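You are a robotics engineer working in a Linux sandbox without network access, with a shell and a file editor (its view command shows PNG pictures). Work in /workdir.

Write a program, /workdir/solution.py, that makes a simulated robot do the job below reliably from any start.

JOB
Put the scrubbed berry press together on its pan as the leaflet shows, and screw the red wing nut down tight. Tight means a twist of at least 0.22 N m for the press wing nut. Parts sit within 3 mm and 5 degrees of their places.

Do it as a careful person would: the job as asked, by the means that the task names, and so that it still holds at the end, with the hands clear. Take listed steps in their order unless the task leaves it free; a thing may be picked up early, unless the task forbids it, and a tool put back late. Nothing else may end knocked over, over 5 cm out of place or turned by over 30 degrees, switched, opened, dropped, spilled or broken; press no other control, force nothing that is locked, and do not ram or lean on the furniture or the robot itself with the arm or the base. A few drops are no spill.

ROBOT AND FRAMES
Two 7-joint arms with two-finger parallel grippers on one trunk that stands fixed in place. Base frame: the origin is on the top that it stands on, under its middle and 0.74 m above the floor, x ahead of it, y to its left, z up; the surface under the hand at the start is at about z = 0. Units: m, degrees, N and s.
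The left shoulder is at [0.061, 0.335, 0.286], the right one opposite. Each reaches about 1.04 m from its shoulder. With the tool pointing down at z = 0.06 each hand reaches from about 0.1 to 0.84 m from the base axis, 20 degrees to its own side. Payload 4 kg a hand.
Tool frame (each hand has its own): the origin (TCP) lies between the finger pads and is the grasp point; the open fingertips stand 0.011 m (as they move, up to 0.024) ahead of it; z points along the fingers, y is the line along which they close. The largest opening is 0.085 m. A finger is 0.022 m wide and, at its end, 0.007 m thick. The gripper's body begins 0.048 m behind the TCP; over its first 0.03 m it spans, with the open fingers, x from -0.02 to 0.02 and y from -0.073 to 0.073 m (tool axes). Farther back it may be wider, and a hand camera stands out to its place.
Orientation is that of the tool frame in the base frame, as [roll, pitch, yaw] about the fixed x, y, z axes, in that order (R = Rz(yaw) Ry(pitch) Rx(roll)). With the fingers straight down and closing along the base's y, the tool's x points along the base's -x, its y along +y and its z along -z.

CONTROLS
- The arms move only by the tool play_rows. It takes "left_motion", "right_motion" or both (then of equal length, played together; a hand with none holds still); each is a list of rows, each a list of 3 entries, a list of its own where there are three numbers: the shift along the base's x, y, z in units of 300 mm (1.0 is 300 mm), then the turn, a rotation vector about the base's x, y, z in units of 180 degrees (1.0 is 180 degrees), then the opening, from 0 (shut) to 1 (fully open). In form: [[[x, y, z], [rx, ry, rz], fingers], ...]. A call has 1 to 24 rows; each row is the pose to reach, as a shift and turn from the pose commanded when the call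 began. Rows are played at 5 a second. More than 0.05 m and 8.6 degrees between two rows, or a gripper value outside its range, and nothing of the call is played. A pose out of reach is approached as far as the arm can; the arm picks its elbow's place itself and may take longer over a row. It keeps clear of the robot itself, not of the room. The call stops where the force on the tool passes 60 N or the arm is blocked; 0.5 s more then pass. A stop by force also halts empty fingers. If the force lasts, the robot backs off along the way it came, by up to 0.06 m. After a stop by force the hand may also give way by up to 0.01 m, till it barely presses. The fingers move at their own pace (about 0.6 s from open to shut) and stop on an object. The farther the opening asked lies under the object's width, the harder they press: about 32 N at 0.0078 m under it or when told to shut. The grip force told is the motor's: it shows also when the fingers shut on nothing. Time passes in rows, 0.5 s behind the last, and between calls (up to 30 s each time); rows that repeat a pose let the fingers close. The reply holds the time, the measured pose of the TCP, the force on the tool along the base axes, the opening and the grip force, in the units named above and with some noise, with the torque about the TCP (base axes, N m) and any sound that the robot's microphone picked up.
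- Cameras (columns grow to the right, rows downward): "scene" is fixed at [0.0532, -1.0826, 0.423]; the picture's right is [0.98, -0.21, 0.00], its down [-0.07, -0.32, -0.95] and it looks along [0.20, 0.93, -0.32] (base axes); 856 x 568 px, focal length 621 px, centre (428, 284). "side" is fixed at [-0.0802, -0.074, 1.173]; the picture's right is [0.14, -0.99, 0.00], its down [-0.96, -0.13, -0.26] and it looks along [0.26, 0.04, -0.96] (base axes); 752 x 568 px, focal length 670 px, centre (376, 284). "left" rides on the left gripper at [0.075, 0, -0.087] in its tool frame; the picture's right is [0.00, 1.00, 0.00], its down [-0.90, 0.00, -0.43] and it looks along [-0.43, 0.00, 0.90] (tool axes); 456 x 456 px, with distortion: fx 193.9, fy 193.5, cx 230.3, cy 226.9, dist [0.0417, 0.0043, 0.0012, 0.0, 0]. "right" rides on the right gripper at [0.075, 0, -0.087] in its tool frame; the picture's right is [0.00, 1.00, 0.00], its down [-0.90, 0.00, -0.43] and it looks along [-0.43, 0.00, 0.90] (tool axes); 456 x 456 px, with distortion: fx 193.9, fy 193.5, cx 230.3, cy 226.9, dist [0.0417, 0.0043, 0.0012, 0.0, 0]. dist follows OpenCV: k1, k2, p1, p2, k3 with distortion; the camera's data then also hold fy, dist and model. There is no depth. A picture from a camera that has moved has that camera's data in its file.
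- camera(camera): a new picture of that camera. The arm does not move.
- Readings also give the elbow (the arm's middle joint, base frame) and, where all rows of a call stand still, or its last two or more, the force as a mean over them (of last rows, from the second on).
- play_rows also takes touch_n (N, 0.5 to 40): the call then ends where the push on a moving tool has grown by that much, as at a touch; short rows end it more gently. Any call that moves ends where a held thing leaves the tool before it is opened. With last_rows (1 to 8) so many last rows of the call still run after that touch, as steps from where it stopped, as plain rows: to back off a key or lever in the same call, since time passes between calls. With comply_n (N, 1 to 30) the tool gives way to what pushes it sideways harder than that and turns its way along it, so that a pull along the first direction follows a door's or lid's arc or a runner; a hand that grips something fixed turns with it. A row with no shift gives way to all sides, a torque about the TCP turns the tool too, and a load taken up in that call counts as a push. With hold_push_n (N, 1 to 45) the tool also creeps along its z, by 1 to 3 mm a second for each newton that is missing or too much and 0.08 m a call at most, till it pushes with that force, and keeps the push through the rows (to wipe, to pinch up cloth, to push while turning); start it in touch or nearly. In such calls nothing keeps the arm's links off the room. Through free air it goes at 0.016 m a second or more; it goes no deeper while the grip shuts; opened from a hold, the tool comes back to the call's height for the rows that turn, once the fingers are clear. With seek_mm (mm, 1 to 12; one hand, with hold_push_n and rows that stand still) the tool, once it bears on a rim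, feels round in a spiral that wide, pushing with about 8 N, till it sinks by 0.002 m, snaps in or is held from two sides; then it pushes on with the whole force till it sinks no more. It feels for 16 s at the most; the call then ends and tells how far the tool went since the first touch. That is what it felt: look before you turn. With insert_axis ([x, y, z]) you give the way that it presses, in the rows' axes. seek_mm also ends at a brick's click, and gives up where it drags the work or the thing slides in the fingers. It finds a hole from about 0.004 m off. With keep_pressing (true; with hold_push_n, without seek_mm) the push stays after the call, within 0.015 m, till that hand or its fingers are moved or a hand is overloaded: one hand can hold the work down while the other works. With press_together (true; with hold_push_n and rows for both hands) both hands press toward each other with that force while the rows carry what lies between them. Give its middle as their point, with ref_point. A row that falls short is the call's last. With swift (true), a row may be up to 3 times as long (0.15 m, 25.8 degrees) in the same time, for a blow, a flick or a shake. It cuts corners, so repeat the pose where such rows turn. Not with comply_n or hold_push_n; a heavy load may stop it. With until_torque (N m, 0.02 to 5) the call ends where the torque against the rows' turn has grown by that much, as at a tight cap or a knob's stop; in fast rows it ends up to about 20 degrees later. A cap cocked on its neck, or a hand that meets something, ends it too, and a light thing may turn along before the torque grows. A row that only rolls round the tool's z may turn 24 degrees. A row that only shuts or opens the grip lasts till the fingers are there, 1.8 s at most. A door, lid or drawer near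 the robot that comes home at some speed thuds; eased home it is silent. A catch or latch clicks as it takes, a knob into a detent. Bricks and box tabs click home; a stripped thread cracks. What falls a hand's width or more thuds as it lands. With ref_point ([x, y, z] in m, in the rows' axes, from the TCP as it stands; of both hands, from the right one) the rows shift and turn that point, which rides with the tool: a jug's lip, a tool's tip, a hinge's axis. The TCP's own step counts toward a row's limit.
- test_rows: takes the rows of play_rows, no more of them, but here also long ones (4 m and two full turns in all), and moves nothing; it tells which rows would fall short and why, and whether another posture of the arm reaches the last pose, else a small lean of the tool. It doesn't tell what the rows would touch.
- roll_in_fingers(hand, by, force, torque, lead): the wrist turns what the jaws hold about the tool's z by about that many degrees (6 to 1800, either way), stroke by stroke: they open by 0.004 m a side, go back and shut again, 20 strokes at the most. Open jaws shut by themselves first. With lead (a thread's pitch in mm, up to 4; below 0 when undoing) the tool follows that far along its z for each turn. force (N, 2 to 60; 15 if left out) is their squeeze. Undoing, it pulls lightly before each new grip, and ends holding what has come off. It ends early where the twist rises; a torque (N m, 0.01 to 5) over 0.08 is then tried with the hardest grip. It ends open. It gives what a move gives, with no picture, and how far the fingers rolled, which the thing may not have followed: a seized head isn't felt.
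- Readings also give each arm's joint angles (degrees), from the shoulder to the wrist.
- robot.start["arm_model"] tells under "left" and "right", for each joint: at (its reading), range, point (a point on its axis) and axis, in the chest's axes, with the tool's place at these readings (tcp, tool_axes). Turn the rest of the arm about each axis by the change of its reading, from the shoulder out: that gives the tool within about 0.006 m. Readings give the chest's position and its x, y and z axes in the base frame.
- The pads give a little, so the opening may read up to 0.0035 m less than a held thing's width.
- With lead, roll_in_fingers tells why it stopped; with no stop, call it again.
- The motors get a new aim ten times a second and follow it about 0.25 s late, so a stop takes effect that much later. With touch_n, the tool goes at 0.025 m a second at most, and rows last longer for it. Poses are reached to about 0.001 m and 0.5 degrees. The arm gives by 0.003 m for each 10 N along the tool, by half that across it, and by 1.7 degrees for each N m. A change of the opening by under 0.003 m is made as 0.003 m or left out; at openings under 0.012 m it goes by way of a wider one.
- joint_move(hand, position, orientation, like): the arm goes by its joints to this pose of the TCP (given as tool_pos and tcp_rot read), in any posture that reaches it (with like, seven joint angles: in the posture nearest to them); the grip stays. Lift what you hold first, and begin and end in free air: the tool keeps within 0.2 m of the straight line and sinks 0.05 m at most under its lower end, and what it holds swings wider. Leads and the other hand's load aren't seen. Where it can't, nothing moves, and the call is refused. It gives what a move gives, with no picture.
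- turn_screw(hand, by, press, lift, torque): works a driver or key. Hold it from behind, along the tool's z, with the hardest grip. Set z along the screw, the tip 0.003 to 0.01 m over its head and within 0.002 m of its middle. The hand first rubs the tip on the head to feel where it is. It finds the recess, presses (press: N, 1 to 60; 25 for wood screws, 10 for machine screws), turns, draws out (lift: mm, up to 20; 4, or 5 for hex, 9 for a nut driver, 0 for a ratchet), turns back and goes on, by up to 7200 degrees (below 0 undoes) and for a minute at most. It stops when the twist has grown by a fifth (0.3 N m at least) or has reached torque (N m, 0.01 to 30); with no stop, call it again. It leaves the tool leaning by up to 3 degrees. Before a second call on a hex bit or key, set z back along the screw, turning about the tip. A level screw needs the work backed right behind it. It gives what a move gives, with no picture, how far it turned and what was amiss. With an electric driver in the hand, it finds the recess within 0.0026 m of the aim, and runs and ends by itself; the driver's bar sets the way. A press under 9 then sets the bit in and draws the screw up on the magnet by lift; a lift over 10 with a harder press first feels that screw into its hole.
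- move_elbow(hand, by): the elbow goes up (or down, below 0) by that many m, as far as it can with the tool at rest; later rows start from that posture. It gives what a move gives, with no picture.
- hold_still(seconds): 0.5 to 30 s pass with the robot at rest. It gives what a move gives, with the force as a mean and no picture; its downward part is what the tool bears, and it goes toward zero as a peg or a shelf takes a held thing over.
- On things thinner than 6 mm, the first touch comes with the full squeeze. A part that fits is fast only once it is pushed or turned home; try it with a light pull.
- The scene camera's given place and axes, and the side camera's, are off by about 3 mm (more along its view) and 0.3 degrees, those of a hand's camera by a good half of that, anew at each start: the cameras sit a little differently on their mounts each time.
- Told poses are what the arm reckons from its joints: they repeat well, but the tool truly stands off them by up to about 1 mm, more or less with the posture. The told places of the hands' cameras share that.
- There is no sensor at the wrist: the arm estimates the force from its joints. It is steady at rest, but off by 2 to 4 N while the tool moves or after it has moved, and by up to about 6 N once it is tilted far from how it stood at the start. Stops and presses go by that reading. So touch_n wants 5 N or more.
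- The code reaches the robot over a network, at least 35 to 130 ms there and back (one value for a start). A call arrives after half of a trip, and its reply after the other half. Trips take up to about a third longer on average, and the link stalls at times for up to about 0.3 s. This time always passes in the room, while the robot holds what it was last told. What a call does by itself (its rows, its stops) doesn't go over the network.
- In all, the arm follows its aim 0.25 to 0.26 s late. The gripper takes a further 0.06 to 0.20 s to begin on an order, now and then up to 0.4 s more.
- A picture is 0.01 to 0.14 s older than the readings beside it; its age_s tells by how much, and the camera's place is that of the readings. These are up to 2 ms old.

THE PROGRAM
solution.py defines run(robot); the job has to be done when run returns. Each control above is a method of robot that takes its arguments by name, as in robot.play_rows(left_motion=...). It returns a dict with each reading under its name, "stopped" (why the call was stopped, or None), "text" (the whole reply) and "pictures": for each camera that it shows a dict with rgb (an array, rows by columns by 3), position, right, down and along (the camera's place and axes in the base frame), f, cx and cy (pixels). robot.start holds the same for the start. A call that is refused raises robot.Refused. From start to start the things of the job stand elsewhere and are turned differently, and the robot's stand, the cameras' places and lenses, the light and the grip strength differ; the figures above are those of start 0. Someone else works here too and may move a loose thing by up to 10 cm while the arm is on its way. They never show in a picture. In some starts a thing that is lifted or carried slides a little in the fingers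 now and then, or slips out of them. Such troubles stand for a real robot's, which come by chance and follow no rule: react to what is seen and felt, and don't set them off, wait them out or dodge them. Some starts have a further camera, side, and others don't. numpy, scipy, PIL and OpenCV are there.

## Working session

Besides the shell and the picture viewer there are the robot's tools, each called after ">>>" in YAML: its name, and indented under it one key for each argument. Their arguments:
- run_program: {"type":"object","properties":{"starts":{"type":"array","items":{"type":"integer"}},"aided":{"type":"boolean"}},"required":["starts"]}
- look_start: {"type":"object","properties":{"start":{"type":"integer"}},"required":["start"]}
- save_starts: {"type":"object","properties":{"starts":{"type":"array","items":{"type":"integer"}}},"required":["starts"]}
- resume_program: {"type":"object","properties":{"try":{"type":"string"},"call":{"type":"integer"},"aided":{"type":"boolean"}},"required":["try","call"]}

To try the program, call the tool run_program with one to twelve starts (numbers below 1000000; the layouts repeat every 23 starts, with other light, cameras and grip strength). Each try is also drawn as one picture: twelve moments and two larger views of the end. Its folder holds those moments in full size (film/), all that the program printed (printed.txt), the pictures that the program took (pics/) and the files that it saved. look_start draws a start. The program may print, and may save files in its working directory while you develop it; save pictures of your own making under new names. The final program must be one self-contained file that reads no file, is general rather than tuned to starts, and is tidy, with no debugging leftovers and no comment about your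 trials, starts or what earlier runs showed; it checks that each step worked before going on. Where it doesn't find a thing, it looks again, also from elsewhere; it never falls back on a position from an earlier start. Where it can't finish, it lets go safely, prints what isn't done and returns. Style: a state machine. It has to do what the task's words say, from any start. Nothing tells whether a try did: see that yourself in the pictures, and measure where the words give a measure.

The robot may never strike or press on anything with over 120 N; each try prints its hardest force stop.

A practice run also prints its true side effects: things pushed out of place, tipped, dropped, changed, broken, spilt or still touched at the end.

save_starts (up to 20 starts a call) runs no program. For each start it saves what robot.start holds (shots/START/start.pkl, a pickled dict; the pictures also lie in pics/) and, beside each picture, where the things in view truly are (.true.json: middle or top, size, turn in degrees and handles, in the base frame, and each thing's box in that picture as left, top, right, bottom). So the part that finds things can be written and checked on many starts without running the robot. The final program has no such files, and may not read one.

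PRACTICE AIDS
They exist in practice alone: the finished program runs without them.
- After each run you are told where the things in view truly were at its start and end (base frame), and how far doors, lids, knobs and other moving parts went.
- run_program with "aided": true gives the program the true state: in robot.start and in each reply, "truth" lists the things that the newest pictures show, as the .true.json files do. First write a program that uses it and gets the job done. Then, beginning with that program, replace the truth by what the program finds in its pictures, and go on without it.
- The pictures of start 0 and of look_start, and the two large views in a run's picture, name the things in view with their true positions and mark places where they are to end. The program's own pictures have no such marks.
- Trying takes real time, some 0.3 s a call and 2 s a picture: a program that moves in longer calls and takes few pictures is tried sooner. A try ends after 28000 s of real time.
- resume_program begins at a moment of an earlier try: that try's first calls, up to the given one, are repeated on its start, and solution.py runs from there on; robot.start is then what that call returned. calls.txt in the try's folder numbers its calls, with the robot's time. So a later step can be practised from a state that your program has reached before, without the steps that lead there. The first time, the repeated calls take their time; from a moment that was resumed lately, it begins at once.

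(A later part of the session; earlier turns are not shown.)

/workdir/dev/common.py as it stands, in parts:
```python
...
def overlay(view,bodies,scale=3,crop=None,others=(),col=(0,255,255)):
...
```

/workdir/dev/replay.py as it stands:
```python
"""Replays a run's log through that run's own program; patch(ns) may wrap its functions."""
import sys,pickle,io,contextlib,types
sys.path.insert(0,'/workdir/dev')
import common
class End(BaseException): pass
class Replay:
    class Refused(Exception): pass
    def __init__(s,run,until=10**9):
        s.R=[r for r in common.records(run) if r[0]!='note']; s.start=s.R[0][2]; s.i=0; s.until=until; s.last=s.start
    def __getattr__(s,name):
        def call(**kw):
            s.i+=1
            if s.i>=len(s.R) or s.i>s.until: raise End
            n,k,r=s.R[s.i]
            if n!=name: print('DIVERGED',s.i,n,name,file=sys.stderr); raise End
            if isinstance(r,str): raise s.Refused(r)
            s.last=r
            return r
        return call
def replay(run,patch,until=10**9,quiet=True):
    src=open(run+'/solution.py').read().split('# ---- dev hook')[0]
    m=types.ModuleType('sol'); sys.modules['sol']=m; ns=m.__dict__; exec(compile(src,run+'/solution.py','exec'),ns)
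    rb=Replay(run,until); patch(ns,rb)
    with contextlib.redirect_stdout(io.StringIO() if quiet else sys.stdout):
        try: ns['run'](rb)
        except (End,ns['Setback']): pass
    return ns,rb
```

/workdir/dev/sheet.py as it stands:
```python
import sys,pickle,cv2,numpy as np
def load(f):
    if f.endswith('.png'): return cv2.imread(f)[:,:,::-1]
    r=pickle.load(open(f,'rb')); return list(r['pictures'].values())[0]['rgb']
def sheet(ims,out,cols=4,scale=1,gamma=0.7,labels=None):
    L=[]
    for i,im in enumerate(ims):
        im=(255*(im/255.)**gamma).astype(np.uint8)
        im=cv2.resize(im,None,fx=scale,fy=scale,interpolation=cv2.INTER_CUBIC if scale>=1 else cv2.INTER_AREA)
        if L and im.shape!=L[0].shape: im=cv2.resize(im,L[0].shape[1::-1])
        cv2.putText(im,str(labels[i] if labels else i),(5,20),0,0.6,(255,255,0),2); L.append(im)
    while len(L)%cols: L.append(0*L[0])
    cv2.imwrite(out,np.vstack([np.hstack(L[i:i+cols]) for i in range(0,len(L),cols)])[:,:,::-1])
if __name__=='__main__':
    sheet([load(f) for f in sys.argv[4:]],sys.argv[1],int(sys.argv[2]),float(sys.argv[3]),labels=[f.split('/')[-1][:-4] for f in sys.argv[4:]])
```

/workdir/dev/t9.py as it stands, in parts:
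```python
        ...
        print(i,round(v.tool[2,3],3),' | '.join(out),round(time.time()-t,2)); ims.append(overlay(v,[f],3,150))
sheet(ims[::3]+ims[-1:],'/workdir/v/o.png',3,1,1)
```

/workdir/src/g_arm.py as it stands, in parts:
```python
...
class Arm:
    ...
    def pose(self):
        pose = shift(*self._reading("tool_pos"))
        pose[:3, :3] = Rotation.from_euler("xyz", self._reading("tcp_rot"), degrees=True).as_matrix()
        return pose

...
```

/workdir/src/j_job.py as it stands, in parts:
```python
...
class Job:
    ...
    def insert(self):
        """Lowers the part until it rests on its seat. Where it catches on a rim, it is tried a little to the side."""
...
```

```bash
cd /workdir; grep -v -E '^$|^   #|^      pan' runs/016_start0/printed.txt | grep -v 'sight .* True' | cut -c1-150 | sed -n 1,110p
```

```text
@37 found stave rack [[0.262, 0.098]]
@37 found press plate [[0.191, -0.564]]
@37 found wing nut [[0.498, -0.398]]
@37 found collar [[0.144, -0.203]]
@37 found spacer [[0.437, -0.318], [0.349, -0.556], [0.468, -0.235]]
@37 found hoop [[0.288, 0.307]]
@37 found drain plate [[0.23, -0.39]]
@37 found strainer [[0.117, -0.115]]
@37 CHOOSE strainer 0 left grip 0 slant 0 cost 0.7 [116.5, -114.7] cpu 28
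@54 inhand 0.0 err [-1.7, -0.4, -1.6] tilt 0
@58 inhand 0.0 err [-0.5, -0.5, -2.1] tilt 0
@64 release strainer off [0.0, -0.2, 0.0]
@69 CHOOSE drain plate 1 left grip 0 slant 0 cost 1.0 [230.2, -389.6] cpu 29
@82 inhand 0.0 err [-2.5, -0.3, -0.7] tilt 0
@85 inhand 0.0 err [-2.8, -0.1, -0.1] tilt 1
@90 release drain plate off [0.9, 0.7, -0.4]
@95 CHOOSE press plate 2 left grip 1 slant 0 cost 1.0 [191.3, -564.4] cpu 30
@110 inhand 0.5 err [0.1, -0.5, -0.7] tilt 0
@113 inhand 0.0 err [-0.3, -0.7, -1.3] tilt 1
@117 release press plate off [-0.1, -0.8, -0.8]
@122 CHOOSE spacer 3 left grip 0 slant 0 cost 0.6 [437.5, -318.0] cpu 34
@136 inhand 0.0 err [-0.7, -0.5, 0.0] tilt 1
@138 inhand 0.0 err [-1.7, -0.7, 0.0] tilt 1
@142 release spacer off [-0.1, 0.1, -0.2]
@147 CHOOSE spacer 4 left grip 1 slant 0 cost 0.9 [468.2, -235.3] cpu 37
Setback in grasp: stopped in row 5 (left hand): the held thing left the tool; the commanded pose is now the measured one
@167 found spacer [[0.468, -0.238]]
@167 CHOOSE spacer 4 left grip 0 slant 0 cost 1.1 [468.0, -238.0] cpu 40
@180 inhand 0.0 err [-0.5, -0.6, 0.0] tilt 0
@182 inhand 0.0 err [-0.8, -0.2, -0.1] tilt 0
@185 release spacer off [0.4, -0.2, 0.0]
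@190 CHOOSE spacer 5 right grip 0 slant 0 cost 0.7 [348.7, -555.9] cpu 42
@207 inhand 0.0 err [-0.3, 0.1, 0.4] tilt 0
@211 inhand 0.0 err [-0.1, 0.1, 0.5] tilt 0
@217 release spacer off [-0.4, 0.3, 0.3]
@222 CHOOSE stave 6 right grip 0 slant 0 cost 0.6 [280.2, 62.5] cpu 45
@236 inhand 0.0 err [-0.6, -0.3, 0.3] tilt 0
@238 inhand 0.0 err [-0.9, -0.2, 0.2] tilt 0
@242 release stave off [0.3, -0.2, -0.2]
@247 CHOOSE stave 7 right grip 0 slant 0 cost 0.5 [324.9, 56.5] cpu 48
@260 inhand 3.5 err [-0.4, -0.6, 0.6] tilt 0
@262 inhand 0.0 err [-0.6, -0.2, 1.2] tilt 0
@266 release stave off [0.1, 0.7, 1.2]
@271 CHOOSE stave 8 right grip 0 slant 0 cost 0.6 [233.6, 68.9] cpu 51
Setback in grasp: stopped in row 5 (right hand): the held thing left the tool; the commanded pose is now the measured one
@289 found stave []
@289 CHOOSE stave ASIDE right grip 1 slant 0 cost 0.8 [333.7, 122.1] cpu 56
@303 inhand 0.0 err [0.0, -0.4, -0.3] tilt 0
@307 inhand 0.0 err [0.1, -0.9, 0.1] tilt 0
@312 release stave off [0.3, -0.7, 0.1]
@325 found stave [[0.499, 0.239]]
@325 CHOOSE stave ASIDE left grip 0 slant 0 cost 0.6 [499.3, 238.8] cpu 62
Setback in grasp: stopped in row 5 (left hand): the held thing left the tool; the commanded pose is now the measured one
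@347 found stave [[0.5, 0.236]]
@347 CHOOSE stave ASIDE left grip 1 slant 0 cost 0.5 [500.2, 235.6] cpu 65
@360 inhand 5.0 err [0.1, 0.2, -1.8] tilt 0
@364 inhand 0.0 err [0.5, 0.2, -1.4] tilt 0
@369 release stave off [0.4, 0.2, -1.2]
@381 found stave [[0.58, 0.24]]
@381 CHOOSE stave ASIDE left grip 1 slant 0 cost 0.6 [580.3, 240.5] cpu 69
@395 inhand 0.0 err [-0.9, -1.2, 0.4] tilt 0
@397 inhand 0.0 err [-1.2, -0.4, 0.4] tilt 0
@400 release stave off [0.2, -0.2, 0.1]
@413 found stave [[0.54, 0.279]]
@413 CHOOSE stave ASIDE left grip 1 slant 0 cost 0.6 [539.7, 279.5] cpu 73
@427 inhand -0.5 err [1.1, -0.4, 0.7] tilt 0
@430 inhand -0.5 err [0.6, -0.2, 1.1] tilt 0
@435 release stave off [0.4, -0.4, 1.0]
@448 found stave [[0.501, 0.241]]
@448 CHOOSE stave ASIDE left grip 1 slant 0 cost 0.6 [501.0, 241.4] cpu 76
@462 inhand 0.0 err [-1.8, -0.3, -0.3] tilt 0
@466 inhand 0.0 err [-1.0, -0.5, -0.5] tilt 0
@469 release stave off [0.1, -0.0, -0.1]
@482 found stave [[0.58, 0.24]]
@482 CHOOSE stave ASIDE left grip 1 slant 0 cost 0.5 [579.8, 240.2] cpu 79
@495 inhand 0.0 err [-1.2, -0.5, -0.1] tilt 0
@497 inhand 0.0 err [-0.4, -1.1, -0.4] tilt 0
@502 release stave off [0.1, -0.7, -0.2]
@515 found stave [[0.54, 0.28]]
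@515 CHOOSE stave ASIDE left grip 1 slant 0 cost 0.6 [540.1, 279.5] cpu 83
@529 inhand 0.0 err [-0.7, -0.1, 0.0] tilt 0
@532 inhand 0.0 err [-0.5, -0.5, -0.3] tilt 0
@537 release stave off [-0.2, -0.9, 0.1]
@550 found stave [[0.499, 0.24]]
@550 CHOOSE stave ASIDE left grip 1 slant 0 cost 0.6 [499.5, 239.8] cpu 87
@563 inhand 0.0 err [-1.8, -0.1, -0.3] tilt 0
@567 inhand 0.0 err [-1.6, -0.4, -0.5] tilt 0
@572 release stave off [0.3, -0.5, 0.0]
@585 found stave [[0.58, 0.239]]
@585 CHOOSE stave ASIDE left grip 1 slant 0 cost 0.5 [580.1, 239.4] cpu 90
@598 inhand 0.0 err [-0.5, -1.0, -0.3] tilt 0
@601 inhand 0.0 err [-1.5, -0.6, -0.3] tilt 0
@606 release stave off [0.4, 0.3, -0.1]
@619 found stave [[0.54, 0.28]]
@619 CHOOSE stave ASIDE left grip 1 slant 0 cost 0.6 [540.4, 280.5] cpu 94
@633 inhand 0.0 err [-0.7, -0.9, 0.1] tilt 0
@637 inhand 0.0 err [-0.7, -0.2, -0.4] tilt 1
@642 release stave off [0.3, -0.1, 0.1]
@655 found stave [[0.501, 0.241]]
@655 CHOOSE stave ASIDE left grip 1 slant 0 cost 0.6 [500.7, 241.1] cpu 97
@669 inhand 0.0 err [-1.2, -0.8, 0.3] tilt 0
@673 inhand 0.0 err [-1.1, -0.3, -0.1] tilt 0
@677 release stave off [-0.4, -0.4, -0.1]
@690 found stave [[0.58, 0.24]]
@690 CHOOSE stave ASIDE left grip 1 slant 0 cost 0.5 [579.7, 240.3] cpu 101
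@703 inhand 13.0 err [3.7, -0.6, 7.2] tilt 3
@705 inhand 0.0 err [3.8, -0.6, 7.6] tilt 3
@708 inhand 0.0 err [4.2, -1.2, 7.3] tilt 2
@708 PROBE 0.1196
@713 inhand 2.0 err [5.9, -3.4, 4.4] tilt 4
```

View /workdir/runs/016_start0/film.png

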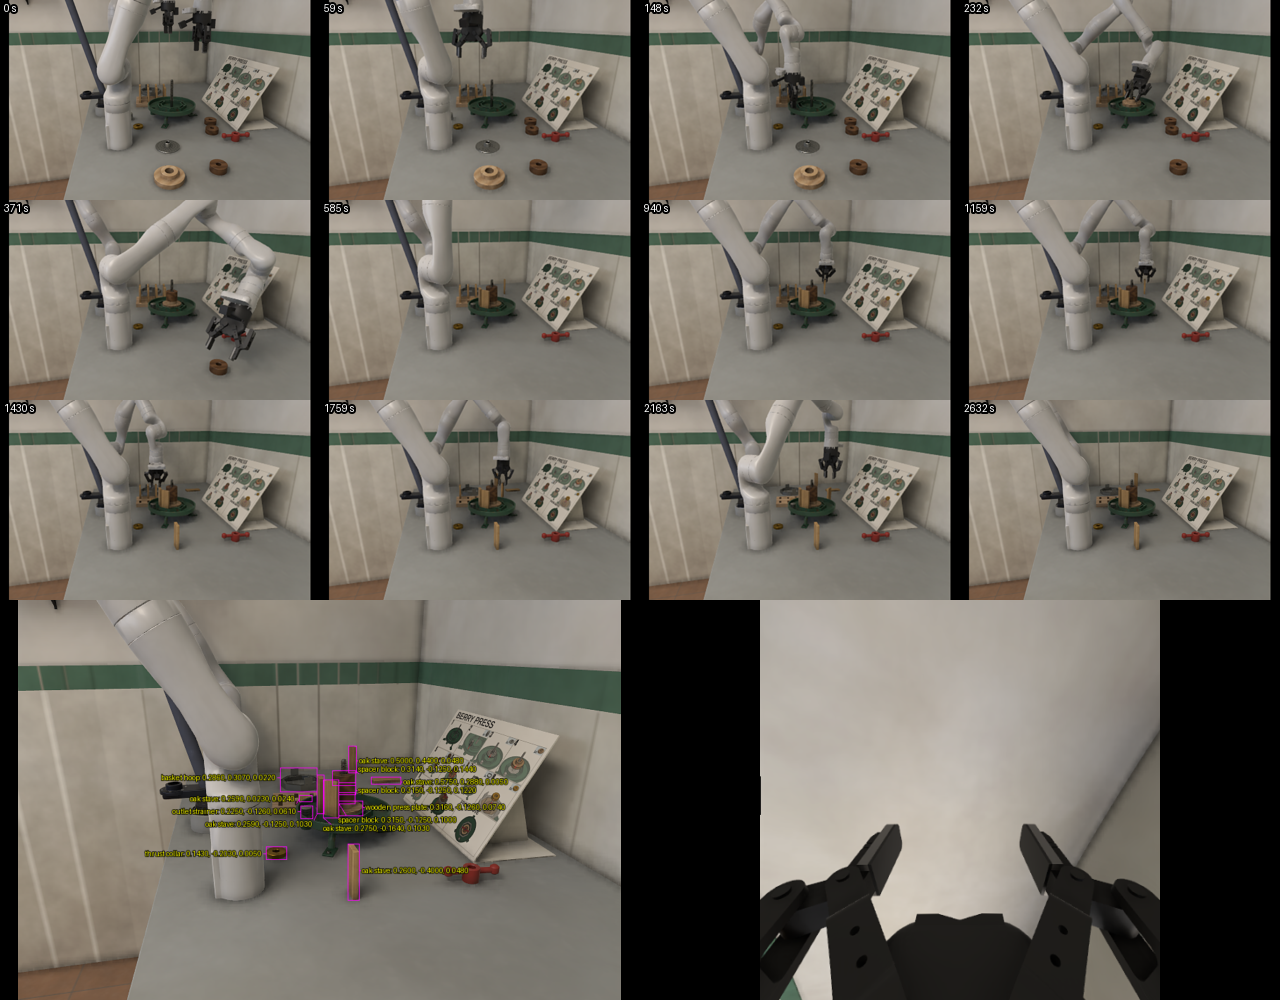

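```bash
cd /workdir; grep -E '^   #(27[5-9]|28[0-9]) ' runs/016_start0/printed.txt | cut -c1-230; cat > dev/t10.py <<'E'
from replay import *
import numpy as np
from common import overlay,sheet
run,n=sys.argv[1],int(sys.argv[2]); J=[]; LOG=[]
def patch(ns,rb):
    f=ns['Job'].__init__
    def g(s,r): J.append(s); f(s,r)
    ns['Job'].__init__=g
    sp=ns['support']
    def sup(b,v,o=()):
        r=sp(b,v,o); LOG.append((rb.i,b,v,o,r)); return r
    ns['support']=sup
ns,rb=replay(run,patch,n); j=J[0]
ims=[]
for i,b,v,o,r in LOG:
    if i>=int(sys.argv[3]):
        print(i,b.pose[:3,3].round(4),round(ns['heading'](b.pose[:2,0]),1),len(v),r)
        if len(v)>1 and len(ims)<6: ims+=[overlay(x,[b],3,150,o) for x in v[:3]]
for t in rb.last.get('truth',[]):
    if 'stave' in t['name']: print(t['centre'],t['yaw'],t['tilt'])
if ims: sheet(ims,'/workdir/v/o.png',3,1,1)
E
python3 dev/t10.py runs/016_start0 289 285
```

```text
   #275 490.6s(625) play_ r 5 {'touch_n': 7.0} [0.2336, 0.0689, 0.1524] [179.8, -0.1, 82.2] F [-1.4, -0.5, 2.7] T [0.18, -0.35, 0.29] w 0.0304 0.1 q [64, 27, -3, 102, 2, 51, 14]   
   #276 camera {'camera': 'right'} 
   #277 493.6s(628) play_ r 10 {'touch_n': 7.0} [0.2336, 0.0686, 0.1075] [179.8, -0.1, 82.2] F [-0.1, 0.5, 0.8] T [-0.06, -0.21, 0.17] w 0.0304 0.0 q [65, 31, -2, 105, 2, 43, 14]   
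   #278 camera {'camera': 'right'} 
   #279 495.6s(630) play_ r 3  [0.2337, 0.0688, 0.1079] [179.8, -0.1, 82.2] F [-0.2, 0.6, 1.2] T [-0.06, -0.21, 0.16] w 0.0099 31.1 q [65, 31, -2, 105, 2, 43, 14]   
   #280 497.2s(632) play_ r 5  [0.2337, 0.0692, 0.1478] [179.8, -0.2, 82.2] F [-1.6, 0.1, 0.3] T [0.17, -0.42, 0.2] w 0.0 24.3 q [65, 27, -2, 103, 2, 50, 14] stopped in row 5 (right hand): the held thing left the tool; the command
   #281 498.7s(633) play_ r 3  [0.2337, 0.0692, 0.1477] [179.8, -0.2, 82.2] F [-1.8, 0.0, 0.4] T [0.14, -0.5, 0.19] w 0.0179 0.0 q [65, 27, -2, 103, 2, 50, 14]   
   #282 501.5s(636) play_ r 11  [0.2334, 0.0689, 0.3106] [179.8, -0.3, 82.2] F [-0.6, -0.6, -1.1] T [0.17, -0.01, 0.13] w 0.0179 0.1 q [64, 18, -4, 85, 1, 77, 15]   
   #283 505.2s(638) joint r 0 {'like': [52, 22, 0, 89, -10, 66, 72]} [0.3076, 0.0713, 0.2613] [179.9, -9.9, 120.1] F [-0.6, 1.1, 1.8] T [-0.16, -0.3, 0.33] w 0.0179 0.2 q [53, 22, 1, 89, -11, 66, 72]   
   #284 506.9s(639) play_ r 3  [0.3071, 0.0721, 0.261] [179.9, -9.9, 120.0] F [-0.3, 0.3, 1.6] T [-0.02, -0.39, 0.31] w 0.0848 0.0 q [53, 22, 1, 89, -10, 66, 72]   
   #285 camera {'camera': 'right'} 
   #286 508.5s(641) joint r 0 {'like': [63, 9, 0, 106, -10, 59, 62]} [0.1925, 0.0304, 0.2616] [179.8, -9.9, 120.0] F [0.4, 1.0, 0.8] T [-0.27, -0.01, 0.24] w 0.0848 0.0 q [60, 9, -3, 106, -9, 59, 61]   
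   #287 camera {'camera': 'right'} 
   #288 510.4s(643) joint r 0 {'like': [43, 9, 0, 107, -11, 63, 82]} [0.2862, -0.0479, 0.2611] [179.9, -10.0, 120.0] F [-0.5, -0.7, 0.8] T [0.27, -0.13, 0.24] w 0.0848 0.1 q [45, 8, 3, 107, -11, 63, 83]   
   #289 camera {'camera': 'right'} 
289 [0.2267 0.0683 0.006 ] 84.4 3 (np.float64(0.11666921250807918), 335)
289 [ 0.3085 -0.1766  0.055 ] 1.5 3 (np.float64(0.4190137076377161), 71)
289 [0.2764 0.0269 0.    ] 73.2 3 (np.float64(-0.014741746329678453), 310)
289 [ 0.2965 -0.0023  0.    ] 152.5 3 (np.float64(0.07672692466741861), 352)
289 [0.2251 0.0288 0.    ] 143.3 3 (np.float64(0.14955651386693347), 273)
289 [ 0.3085 -0.1766  0.055 ] 1.5 3 (np.float64(0.4190137076377161), 71)
[0.197, 0.141, 0.054] -98.0 0
[0.243, 0.135, 0.054] -98.0 0
[0.288, 0.128, 0.054] -98.0 0
[0.334, 0.122, 0.054] -98.0 0
[0.188, 0.075, 0.054] -98.0 0
[0.259, 0.023, 0.024] -179.0 106
[0.259, -0.125, 0.103] -90.0 0
[0.275, -0.164, 0.103] -45.0 0
```

```bash
cd /workdir; ls runs/016_start0/pics | grep png | awk -F_ '$1>270 && $1<295' | tr '\n' ' '; P=runs/016_start0/pics; python3 dev/sheet.py v/o.png 2 1.4 $(ls $P/*.png | awk -F'pics/' '{split($2,a,"_"); if (a[1]+0>=278 && a[1]+0<=291) print $0}' | head -4)
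```

```text
272_right.png 281_right.png 285_right.png 287_right.png 289_right.png 
```

View /workdir/v/o.png

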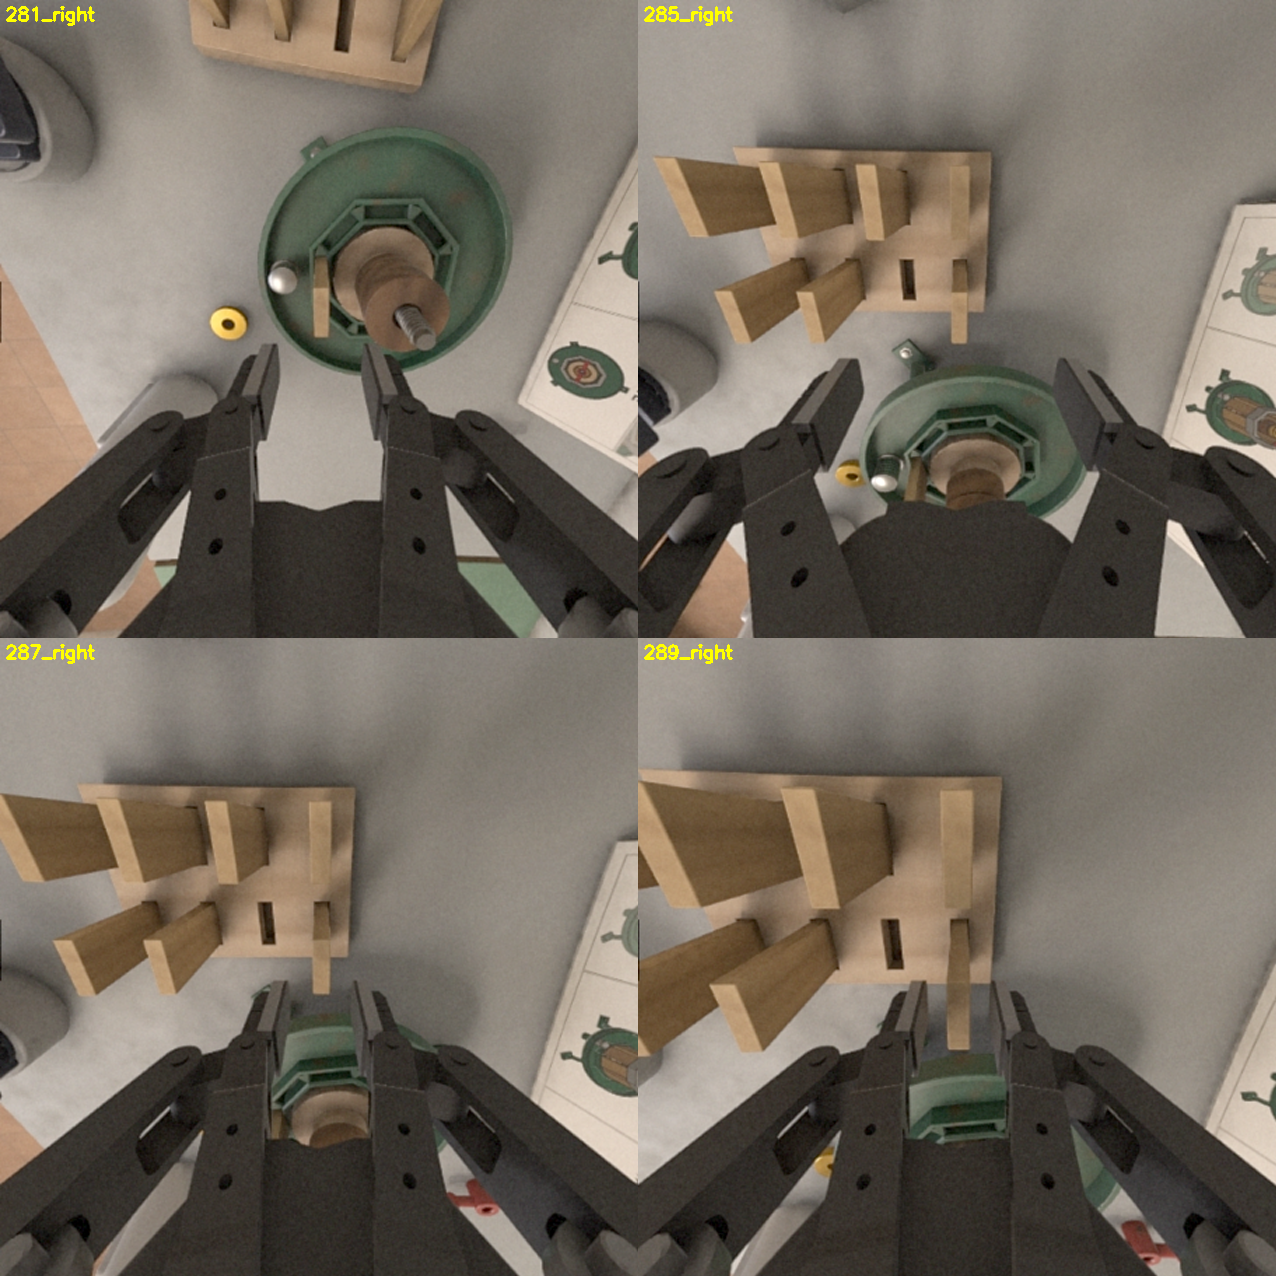

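```bash
cd /workdir; cat > dev/pic.py <<'E'
"""pic.py RUN COLS SCALE CALL... -> v/o.png: the pictures of those calls"""
import sys,pickle
sys.path.insert(0,'/workdir/dev')
from sheet import sheet
run=sys.argv[1]; want=list(map(int,sys.argv[4:])); ims={}
with open(f'/workdir/runs/{run}/log.pkl','rb') as f:
    for i in range(max(want)+1):
        n,k,r=pickle.load(f)
        if i in want: ims[i]=r['pictures'][k['camera']]['rgb']
sheet([ims[i] for i in want],'/workdir/v/o.png',int(sys.argv[2]),float(sys.argv[3]),labels=want)
E
python3 dev/pic.py 016_start0 3 1.0 285 287 289
```

```text
(no output)
```

View /workdir/v/o.png

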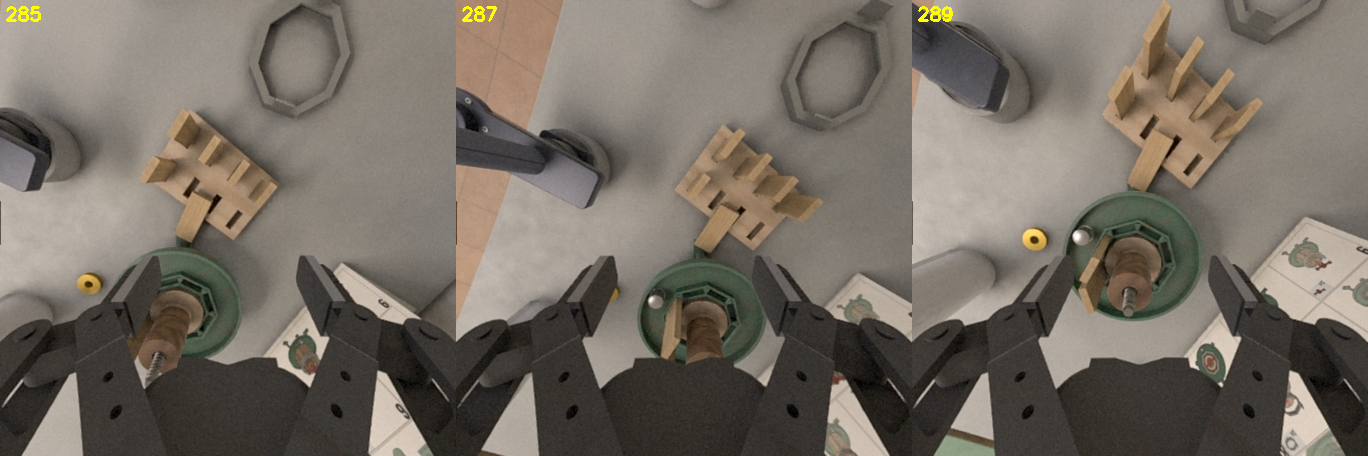

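```bash
cd /workdir; cat dev/held.py; for s in 0 1 13; do echo == $s; grep -E 'held thing left|inhand [3-9]|inhand 1[0-9]|CHOOSE' runs/016_start$s/printed.txt | grep -v Setback | awk '/CHOOSE/{c=$3" "$4" "$5" "$6; n++; next} /held thing/{print n, c, $1, $2, "SLIP at", $7,$8,$9,$10; next} {print n, c, $1, "slide", $3}' | cut -c1-120; done
```

```text
"""troubles by the truth (aided runs): slides in the hand, slips, moved things"""
from common import *
for run in sys.argv[1:]:
    print('==',run); last=None; i=-1; prev=None
    for (n,kw,r) in records(run):
        if n=='note': continue
        i+=1
        if not isinstance(r,dict) or 'left_tool_pos' not in r or 'truth' not in r: continue
        if 'left the tool' in (r.get('stopped') or ''):
            h='left' if 'left hand' in r['stopped'] else 'right'
            print(i,'SLIP',last and last[0],r[h+'_tool_pos'],n,r['stopped'][:20],[(t['centre'],t['tilt']) for t in r['truth'] if last and t['name']==last[0] and length(np.array(t['centre'][:2])-r[h+'_tool_pos'][:2])<0.04], 'sound' in r['text'] and r['text'][-100:])
        held=False
        for h in('left','right'):
            if r[h+'_grip_force']>10 and r[h+'_gripper_width']>0.002:
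                held=True
                T=toolpose(r,h); t=min(r['truth'],key=lambda t:length(np.array(t['centre'])-T[:3,3]))
                p=apply(inverse(T),t['centre'])*1e3
                if last is None: last=t['name'],p,r[h+'_gripper_width'],T[2,3]
                elif last[0]==t['name'] and length((p-last[1])[[0,2]])>2.3:
                    print(i,n[:5],t['name'],'slid',np.round(p-last[1],1),'tilt',t['tilt'],'z',round(last[3],3),round(T[2,3],3),'down',np.round(T[2,:3]*-1,2),'w',last[2],r[h+'_gripper_width'],kw.get('touch_n',''),kw.get('seek_mm','')); last=t['name'],p,r[h+'_gripper_width'],T[2,3]
                else: last=(*last[:3],T[2,3])
        if not held:
            if prev is not None and last is None:
                for t in r['truth']:
                    same=[u for u in prev['truth'] if u['name']==t['name']]
                    if same and len(same)==len([u for u in r['truth'] if u['name']==t['name']]):
                        d=min(length(np.array(u['centre'])-t['centre']) for u in same)
                        if d>0.008:
                            h='left' if 'left_motion' in kw or kw.get('hand')=='left' else 'right'
                            o=min(same,key=lambda u:length(np.array(u['centre'])-t['centre']))
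                            print(i,n[:5],'MOVED',t['name'],o['centre'],t['centre'],round(d,3),'yaw',o['yaw'],t['yaw'],'tilt',t['tilt'],'tool',prev[h+'_tool_pos'],r[h+'_tool_pos'])
            last=None
        prev=r
== 0
5 spacer 4 left grip #158 302.3s(407) SLIP at -0.2309, 0.0626] [-179.9, -25.1,
9 stave 7 right grip @260 slide 3.5
10 stave 8 right grip #280 497.2s(632) SLIP at 0.0692, 0.1478] [179.8, -0.2,
12 stave ASIDE left grip #337 599.9s(728) SLIP at 0.241, 0.1363] [-179.8, 0.1,
13 stave ASIDE left grip @360 slide 5.0
23 stave ASIDE left grip @703 slide 13.0
36 stave ASIDE left grip @1130 slide 4.5
38 stave ASIDE left grip #1198 1951.4s(2018) SLIP at 0.0792, 0.1188] [-179.9, -0.3,
45 stave ASIDE right grip @1416 slide 3.0
48 stave ASIDE right grip @1514 slide 5.5
49 stave ASIDE right grip #1553 2534.6s(2567) SLIP at 0.0019, 0.1189] [179.8, -0.2,
== 1
12 stave 11 right grip @371 slide 6.5
13 stave 12 right grip @394 slide 6.0
16 collar 15 right grip #472 786.9s(939) SLIP at -0.3568, 0.197] [-179.9, -34.9,
18 wing nut 16 right #520 856.3s(1018) SLIP at -0.6307, 0.0716] [180.0, 0.1,
== 13
2 drain plate 1 right #76 180.5s(263) SLIP at -0.0621, 0.1979] [179.7, -49.6,
10 stave 7 right grip #278 502.2s(624) SLIP at 0.2649, 0.1437] [-179.9, -0.2,
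16 stave 12 right grip @438 slide 5.5
```

```bash
cd /workdir; timeout 560 python3 dev/held.py runs/016_start{1,13,7,12,2,5,6,8,14} 2>&1 | cut -c1-230; grep -E '^   #(47[0-3]) ' runs/016_start1/printed.txt | cut -c1-200;  grep -E '^   #(7[4-7]) ' runs/016_start13/printed.txt | cut -c1-200
```

```text
== runs/016_start1
370 play_ oak stave slid [0.9 0.1 4.9] tilt 0 z 0.188 0.188 down [-0.  0.  1.] w 0.01 0.01  
391 play_ oak stave slid [-0.2 -0.2  5.3] tilt 0 z 0.148 0.311 down [-0. -0.  1.] w 0.01 0.01  
472 SLIP thrust collar [0.5793, -0.3568, 0.197] play_rows stopped in row 4 (ri [([0.585, -0.35, 0.005], 0)] False
520 SLIP oak stave [0.4198, -0.6307, 0.0716] play_rows stopped in row 5 (ri [] False
538 play_ oak stave slid [-0.6  0.3 39.4] tilt 0 z 0.033 0.072 down [-0.  0.  1.] w 0.0304 0.0304  
539 play_ oak stave slid [ -0.4   0.1 238.4] tilt 0 z 0.072 0.31 down [-0.  0.  1.] w 0.0304 0.0304  
540 joint oak stave slid [-125.5  263.1   14.8] tilt 0 z 0.31 0.314 down [-0.07 -0.    1.  ] w 0.0304 0.0304  
== runs/016_start13
76 SLIP drain plate [0.1872, -0.0621, 0.1979] play_rows stopped in row 4 (ri [([0.167, -0.054, 0.01], 0)] False
117 play_ MOVED wooden press plate [0.45, -0.373, 0.015] [0.467, -0.458, 0.015] 0.087 yaw 157.0 160.0 tilt 0 tool [0.4503, -0.3793, 0.1344] [0.45, -0.3789, 0.0847]
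278 SLIP oak stave [0.2561, 0.2649, 0.1437] play_rows stopped in row 5 (ri [([0.257, 0.265, 0.054], 0)] False
435 play_ oak stave slid [1.3 0.6 5.5] tilt 1 z 0.208 0.186 down [ 0.35 -0.    0.94] w 0.01 0.01  
538 play_ oak stave slid [-0.4 -0.5 40.4] tilt 0 z 0.032 0.072 down [-0.  0.  1.] w 0.0304 0.0304  
== runs/016_start7
189 play_ MOVED spacer block [0.443, -0.183, 0.011] [0.383, -0.172, 0.011] 0.061 yaw -56.0 -53.0 tilt 0 tool [0.4398, -0.1801, 0.1347] [0.4406, -0.1803, 0.0693]
== runs/016_start12
157 play_ MOVED spacer block [0.441, -0.115, 0.011] [0.396, -0.152, 0.011] 0.058 yaw 179.0 -177.0 tilt 0 tool [0.4435, -0.1211, 0.1353] [0.4443, -0.1203, 0.0694]
159 play_ MOVED spacer block [0.396, -0.152, 0.011] [0.365, -0.176, 0.011] 0.039 yaw -177.0 -175.0 tilt 0 tool [0.4443, -0.1203, 0.0694] [0.4445, -0.1208, 0.3103]
496 play_ oak stave slid [ 3.  -0.4 40.7] tilt 0 z 0.032 0.072 down [0. 0. 1.] w 0.0304 0.0304  
497 play_ oak stave slid [  0.8   1.  238.7] tilt 0 z 0.072 0.31 down [0. 0. 1.] w 0.0304 0.0304  
== runs/016_start2
491 play_ oak stave slid [-0.2  0.3 40.3] tilt 0 z 0.032 0.072 down [-0. -0.  1.] w 0.0304 0.0304  
492 play_ oak stave slid [  0.7  -0.  238.9] tilt 0 z 0.072 0.31 down [ 0. -0.  1.] w 0.0304 0.0304  
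== runs/016_start5
497 play_ oak stave slid [ 0.3  0.1 40. ] tilt 0 z 0.032 0.072 down [ 0. -0.  1.] w 0.0303 0.0303  
498 play_ oak stave slid [  1.2  -1.2 238.8] tilt 0 z 0.072 0.31 down [ 0. -0.  1.] w 0.0303 0.0303  
499 joint oak stave slid [ 84.6 197.6  -0.2] tilt 0 z 0.31 0.31 down [ 0. -0.  1.] w 0.0303 0.0303  
== runs/016_start6
491 play_ oak stave slid [ 0.5  0.5 40.1] tilt 0 z 0.032 0.072 down [0. 0. 1.] w 0.0304 0.0304  
492 play_ oak stave slid [ -0.3  -0.1 238.4] tilt 0 z 0.072 0.31 down [0. 0. 1.] w 0.0304 0.0304  
== runs/016_start8
302 play_ oak stave slid [11.3  0.7 14.9] tilt 0 z 0.104 0.145 down [0.57 0.   0.82] w 0.0099 0.0099  
== runs/016_start14
   #470 784.1s(936) play_ r 3  [0.5802, -0.3567, 0.0261] [-179.7, -35.0, 75.0] F [2.4, 0.6, 0.4] T [-0.03, 0.27, 0.22] w 0.0436 24.8 q [-23, 53, 0, 92, -47, 51, 133]   
   #471 785.7s(938) play_ r 5  [0.5797, -0.3571, 0.066] [-179.8, -34.9, 75.1] F [0.6, -0.6, -1.5] T [0.05, -0.07, -0.2] w 0.0436 25.4 q [-22, 49, 2, 92, -46, 55, 130]   
   #472 786.9s(939) play_ r 7  [0.5793, -0.3568, 0.197] [-179.9, -34.9, 74.7] F [0.8, 0.7, -0.4] T [0.0, -0.09, -0.13] w 0.0 17.8 q [-20, 36, 4, 87, -40, 68, 118] stopped in row 4 (right hand): the he
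   #473 788.7s(941) play_ r 3  [0.5797, -0.3568, 0.1974] [-180.0, -35.0, 74.7] F [0.7, 0.8, -0.3] T [-0.07, -0.02, -0.19] w 0.052 0.1 q [-20, 36, 4, 87, -40, 68, 118]   
   #74 177.2s(259) play_ r 3  [0.1232, -0.044, 0.0282] [179.9, -49.9, 165.1] F [1.2, -0.1, 1.7] T [0.08, -0.42, 0.48] w 0.0236 22.9 q [3, 69, -51, 120, 11, 36, 112]   
   #75 179.2s(261) play_ r 7  [0.1621, -0.0552, 0.0684] [179.9, -49.9, 165.1] F [2.2, 0.5, -0.7] T [0.22, -0.18, 0.4] w 0.0236 22.6 q [-2, 64, -54, 116, 8, 47, 114]   
   #76 180.5s(263) play_ r 7  [0.1872, -0.0621, 0.1979] [179.7, -49.6, 165.1] F [3.1, -0.8, -0.2] T [0.29, -0.2, 0.2] w 0.0 18.3 q [-10, 51, -66, 110, 0, 66, 111] stopped in row 4 (right hand): the he
   #77 181.9s(264) play_ r 3  [0.1876, -0.0623, 0.1978] [179.8, -49.8, 165.1] F [2.9, 0.9, -1.7] T [0.16, -0.06, 0.54] w 0.0308 0.1 q [-10, 51, -66, 110, 0, 66, 111]   
```

```bash
cd /workdir; for s in 2 13; do grep -v -E '^$|^      pan' runs/016_start$s/printed.txt | awk '/CHOOSE wing/{f=1} f' | grep -E 'CHOOSE|nut [0-9]|joint|hold_push|Setback' | cut -c1-250 | sed -E 's/F \[.*\] w/w/' | head -14; done; for s in 1 5 6 12; do grep -E '^@[0-9]+ nut' runs/016_start$s/printed.txt | awk '{printf "%s/%s/%s/%s/%s ", $5,$7,$9,$10,$13} END{print ""}'; done; python3 -c "
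import pickle; s=pickle.load(open('shots/0/start.pkl','rb')); print(s['arm_model']['left']['range'])"
```

```text
@481 CHOOSE wing nut 16 left grip 0 slant 0 cost 0.8 [464.6, -121.0] cpu 64
   #482 804.1s(968) joint l 0 {'like': [25, 29, -1, 71, -13, 93, 71]} [0.434, 0.0721, 0.3077] [163.9, -8.3, -95.0] w 0.074 0.0 q [26, 29, 0, 71, -13, 93, 72]   
   #483 808.2s(971) joint l 0 {'like': [48, 44, 0, 40, 0, 96, 5]} [0.4645, -0.1213, 0.3102] [179.9, 0.2, -52.6] w 0.074 0.0 q [48, 44, 0, 40, 0, 96, 5]   
   #493 823.4s(989) joint l 0 {'like': [39, 22, -1, 73, 1, 85, 2]} [0.4208, 0.0292, 0.3396] [-179.8, 0.2, -42.0] w 0.0304 37.7 q [40, 22, 0, 73, 0, 85, 2]   
   #494 825.6s(992) joint l 0 {'like': [31, -1, 0, 107, 0, 74, -1]} [0.3153, 0.1757, 0.3102] [180.0, -0.3, -29.7] w 0.0304 37.4 q [33, -1, 2, 107, 0, 74, -1]   
   #506 846.8s(1020) play_ l 24 {'hold_push_n': 4, 'until_torque': 0.2} [0.3144, 0.1747, 0.2068] [-179.8, 0.0, -123.1] w 0.0304 37.9 q [24, 6, -8, 120, 1, 53, 90]   
   #507 849.8s(1024) play_ l 12 {'hold_push_n': 4, 'until_torque': 0.2} [0.3142, 0.1753, 0.2067] [-179.8, 0.0, -169.1] w 0.0304 37.8 q [19, 7, -13, 120, 2, 53, 136]   
@510 nut 1 torque 0.0 z 9.1 lag 1 [0.7, 170.0] q7 137
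   #514 863.1s(1039) play_ l 24 {'hold_push_n': 4, 'until_torque': 0.2} [0.3149, 0.1753, 0.2059] [179.9, 0.0, 96.2] w 0.0304 37.8 q [-29, 44, -98, 119, 45, 75, 177]   
   #515 866.6s(1044) play_ l 24 {'hold_push_n': 4, 'until_torque': 0.2} [0.3152, 0.1752, 0.2059] [179.8, -0.1, 61.9] w 0.0304 37.8 q [-9, 79, -129, 119, 59, 116, 177]  {'left hand out of reach, approached as fa
Setback in screw: left hand out of reach, approached as far as the arm can: row 9 (row 9: joint 6, 7 at its end (1 is at the shoulder); short by 0.0 m and 1.0 degrees)
   #517 869.1s(1045) play_ l 3  [0.3153, 0.1752, 0.2059] [179.8, 0.0, 61.9] w 0.0512 0.1 q [-9, 79, -129, 119, 59, 116, 176]  {'left hand out of reach, approached as far as the arm can': 'row 1 (row 1: joint 6
Setback in inspect_nut: left hand out of reach, approached as far as the arm can: row 1 (row 1: joint 6, 7 at its end (1 is at the shoulder); short by 0.01 m and 0.0 degrees)
   #519 871.2s(1047) play_ l 3  [0.3131, 0.1746, 0.216] [179.8, -0.1, 61.9] w 0.0512 0.0 q [-8, 78, -130, 118, 57, 117, 176]  {'left hand out of reach, approached as far as the arm can': 'row 2 (row 2: joint
@529 CHOOSE wing nut 16 left grip 0 slant 0 cost 0.7 [338.0, -101.7] cpu 71
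   #530 914.8s(1057) joint l 0 {'like': [57, 29, 0, 68, 0, 83, -17]} [0.3381, -0.1013, 0.3096] [180.0, 0.0, -39.9] w 0.0744 0.1 q [57, 28, 0, 68, 0, 83, -17]   
   #540 930.6s(1072) joint l 0 {'like': [45, 8, 0, 98, 0, 75, -15]} [0.3142, 0.0759, 0.3095] [180.0, 0.1, -30.0] w 0.0304 22.6 q [47, 8, 2, 98, 0, 75, -14]   
   #552 950.5s(1096) play_ l 24 {'hold_push_n': 4, 'until_torque': 0.2} [0.315, 0.0748, 0.2071] [-179.9, -0.4, -121.4] w 0.0304 22.5 q [31, 15, -16, 110, 4, 56, 72]   
   #553 953.4s(1100) play_ l 9 {'hold_push_n': 4, 'until_torque': 0.2} [0.3147, 0.0751, 0.2068] [-179.7, -0.1, -155.6] w 0.0304 22.8 q [26, 15, -23, 110, 7, 56, 103]   
@556 nut 1 torque 0.0 z 9.1 lag -1 [0.67, 172.0] q7 105
   #560 963.5s(1110) play_ l 24 {'hold_push_n': 4, 'until_torque': 0.2} [0.3152, 0.0754, 0.2059] [-179.8, 0.5, -161.3] w 0.0304 22.4 q [25, 16, -25, 110, 8, 55, 108] stopped in row 3 (left hand): the torque gre
@563 nut 2 torque 0.0 z 9.2 lag 0 [0.69, 172.0] q7 109
   #567 975.4s(1121) play_ l 24 {'hold_push_n': 4, 'until_torque': 0.2} [0.3158, 0.0749, 0.2058] [180.0, -0.2, 163.1] w 0.0304 23.2 q [18, 17, -33, 110, 11, 56, 140] stopped in row 11 (left hand): the torque g
@570 nut 3 torque 0.0 z 9.6 lag 0 [0.67, 170.0] q7 142
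   #574 985.6s(1131) play_ l 24 {'hold_push_n': 4, 'until_torque': 0.2} [0.3148, 0.0753, 0.2059] [-179.9, 0.0, 148.9] w 0.0304 23.0 q [15, 18, -37, 110, 13, 56, 153] stopped in row 5 (left hand): the torque g
@577 nut 4 torque 0.0 z 8.8 lag 0 [0.7, 172.0] q7 155
   #581 1000.5s(1147) play_ l 24 {'hold_push_n': 4, 'until_torque': 0.2} [0.3151, 0.0755, 0.2049] [179.6, 0.3, 60.1] w 0.0304 22.3 q [5, 79, -123, 110, 67, 115, 177]  {'left hand out of reach, approached as fa
Setback in screw: left hand out of reach, approached as far as the arm can: row 24 (row 24: joint 6, 7 at its end (1 is at the shoulder); short by 0.0 m and 4.0 degrees)
0.0/8.1/0/[0.73,/-126 0.0/7.2/0/[0.72,/-132 0.0/6.3/0/[0.71,/-134 0.0/5.5/-1/[0.71,/-134 0.0/5.0/0/[0.73,/-136 0.0/3.5/0/[0.71,/-136 0.0/2.9/0/[0.73,/-136 0.0/2.0/0/[0.73,/-138 0.0/1.2/0/[0.73,/-138 0.0/0.5/0/[0.73,/-137 0.0/-1.4/0/[0.73,/-138 0.2/-1.7/3/[0.73,/-119 0.45/-0.8/43/[0.64,/13 
0.0/8.6/0/[0.71,/-126 0.0/7.6/0/[0.72,/-123 0.0/6.8/1/[0.71,/-121 0.0/6.1/0/[0.7,/-111 0.0/4.8/0/[0.71,/-121 0.0/4.5/1/[0.69,/-121 0.0/3.1/-2/[0.71,/-121 0.0/2.3/2/[0.73,/-121 0.0/1.6/0/[0.69,/-121 0.2/1.7/-2/[0.73,/24 0.0/2.2/40/[0.63,/-41 0.0/0.2/1/[0.7,/-126 0.0/-0.4/-1/[0.7,/-122 0.0/-1.2/1/[0.7,/-121 0.2/-0.5/1/[0.69,/-35 0.45/-1.1/45/[0.67,/89 
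0.0/10.6/-2/[0.64,/-119 0.0/9.7/-1/[0.68,/-122 0.0/8.9/0/[0.67,/-123 0.0/7.2/2/[0.64,/-122 0.0/6.8/2/[0.64,/-122 0.0/7.4/0/[0.68,/5 0.0/5.7/-1/[0.64,/-126 0.0/6.0/1/[0.69,/-4 0.0/5.0/-1/[0.65,/-126 0.0/3.6/2/[0.67,/-123 0.0/3.0/1/[0.66,/-122 0.0/4.2/-2/[0.65,/19 0.0/1.9/2/[0.61,/-124 0.0/0.8/1/[0.64,/-122 0.0/0.3/1/[0.61,/-122 0.2/0.6/1/[0.64,/35 0.45/1.6/42/[0.64,/-5 
0.0/8.5/1/[0.73,/-76 0.0/7.5/0/[0.67,/-113 0.0/6.4/1/[0.64,/-123 0.0/5.8/0/[0.68,/-125 0.0/5.5/0/[0.71,/-60 0.0/3.8/1/[0.64,/-120 0.0/2.9/0/[0.68,/-126 0.2/2.7/0/[0.66,/32 0.0/3.4/41/[0.66,/-32 0.2/2.6/1/[0.69,/1 0.0/2.2/40/[0.67,/-64 0.0/1.2/2/[0.68,/-119 0.0/0.1/0/[0.7,/-127 0.2/-0.9/1/[0.71,/-64 0.0/0.3/41/[0.64,/41 0.2/-0.8/-2/[0.62,/-49 0.0/-0.7/42/[0.63,/53 0.2/-1.4/1/[0.68,/18 0.45/-1.3/43/[0.66,/-24 
[[-175.0, 175.0], [-126.0, 126.0], [-175.0, 175.0], [2.0, 145.0], [-175.0, 175.0], [-117.0, 117.0], [-175.0, 175.0]]
```

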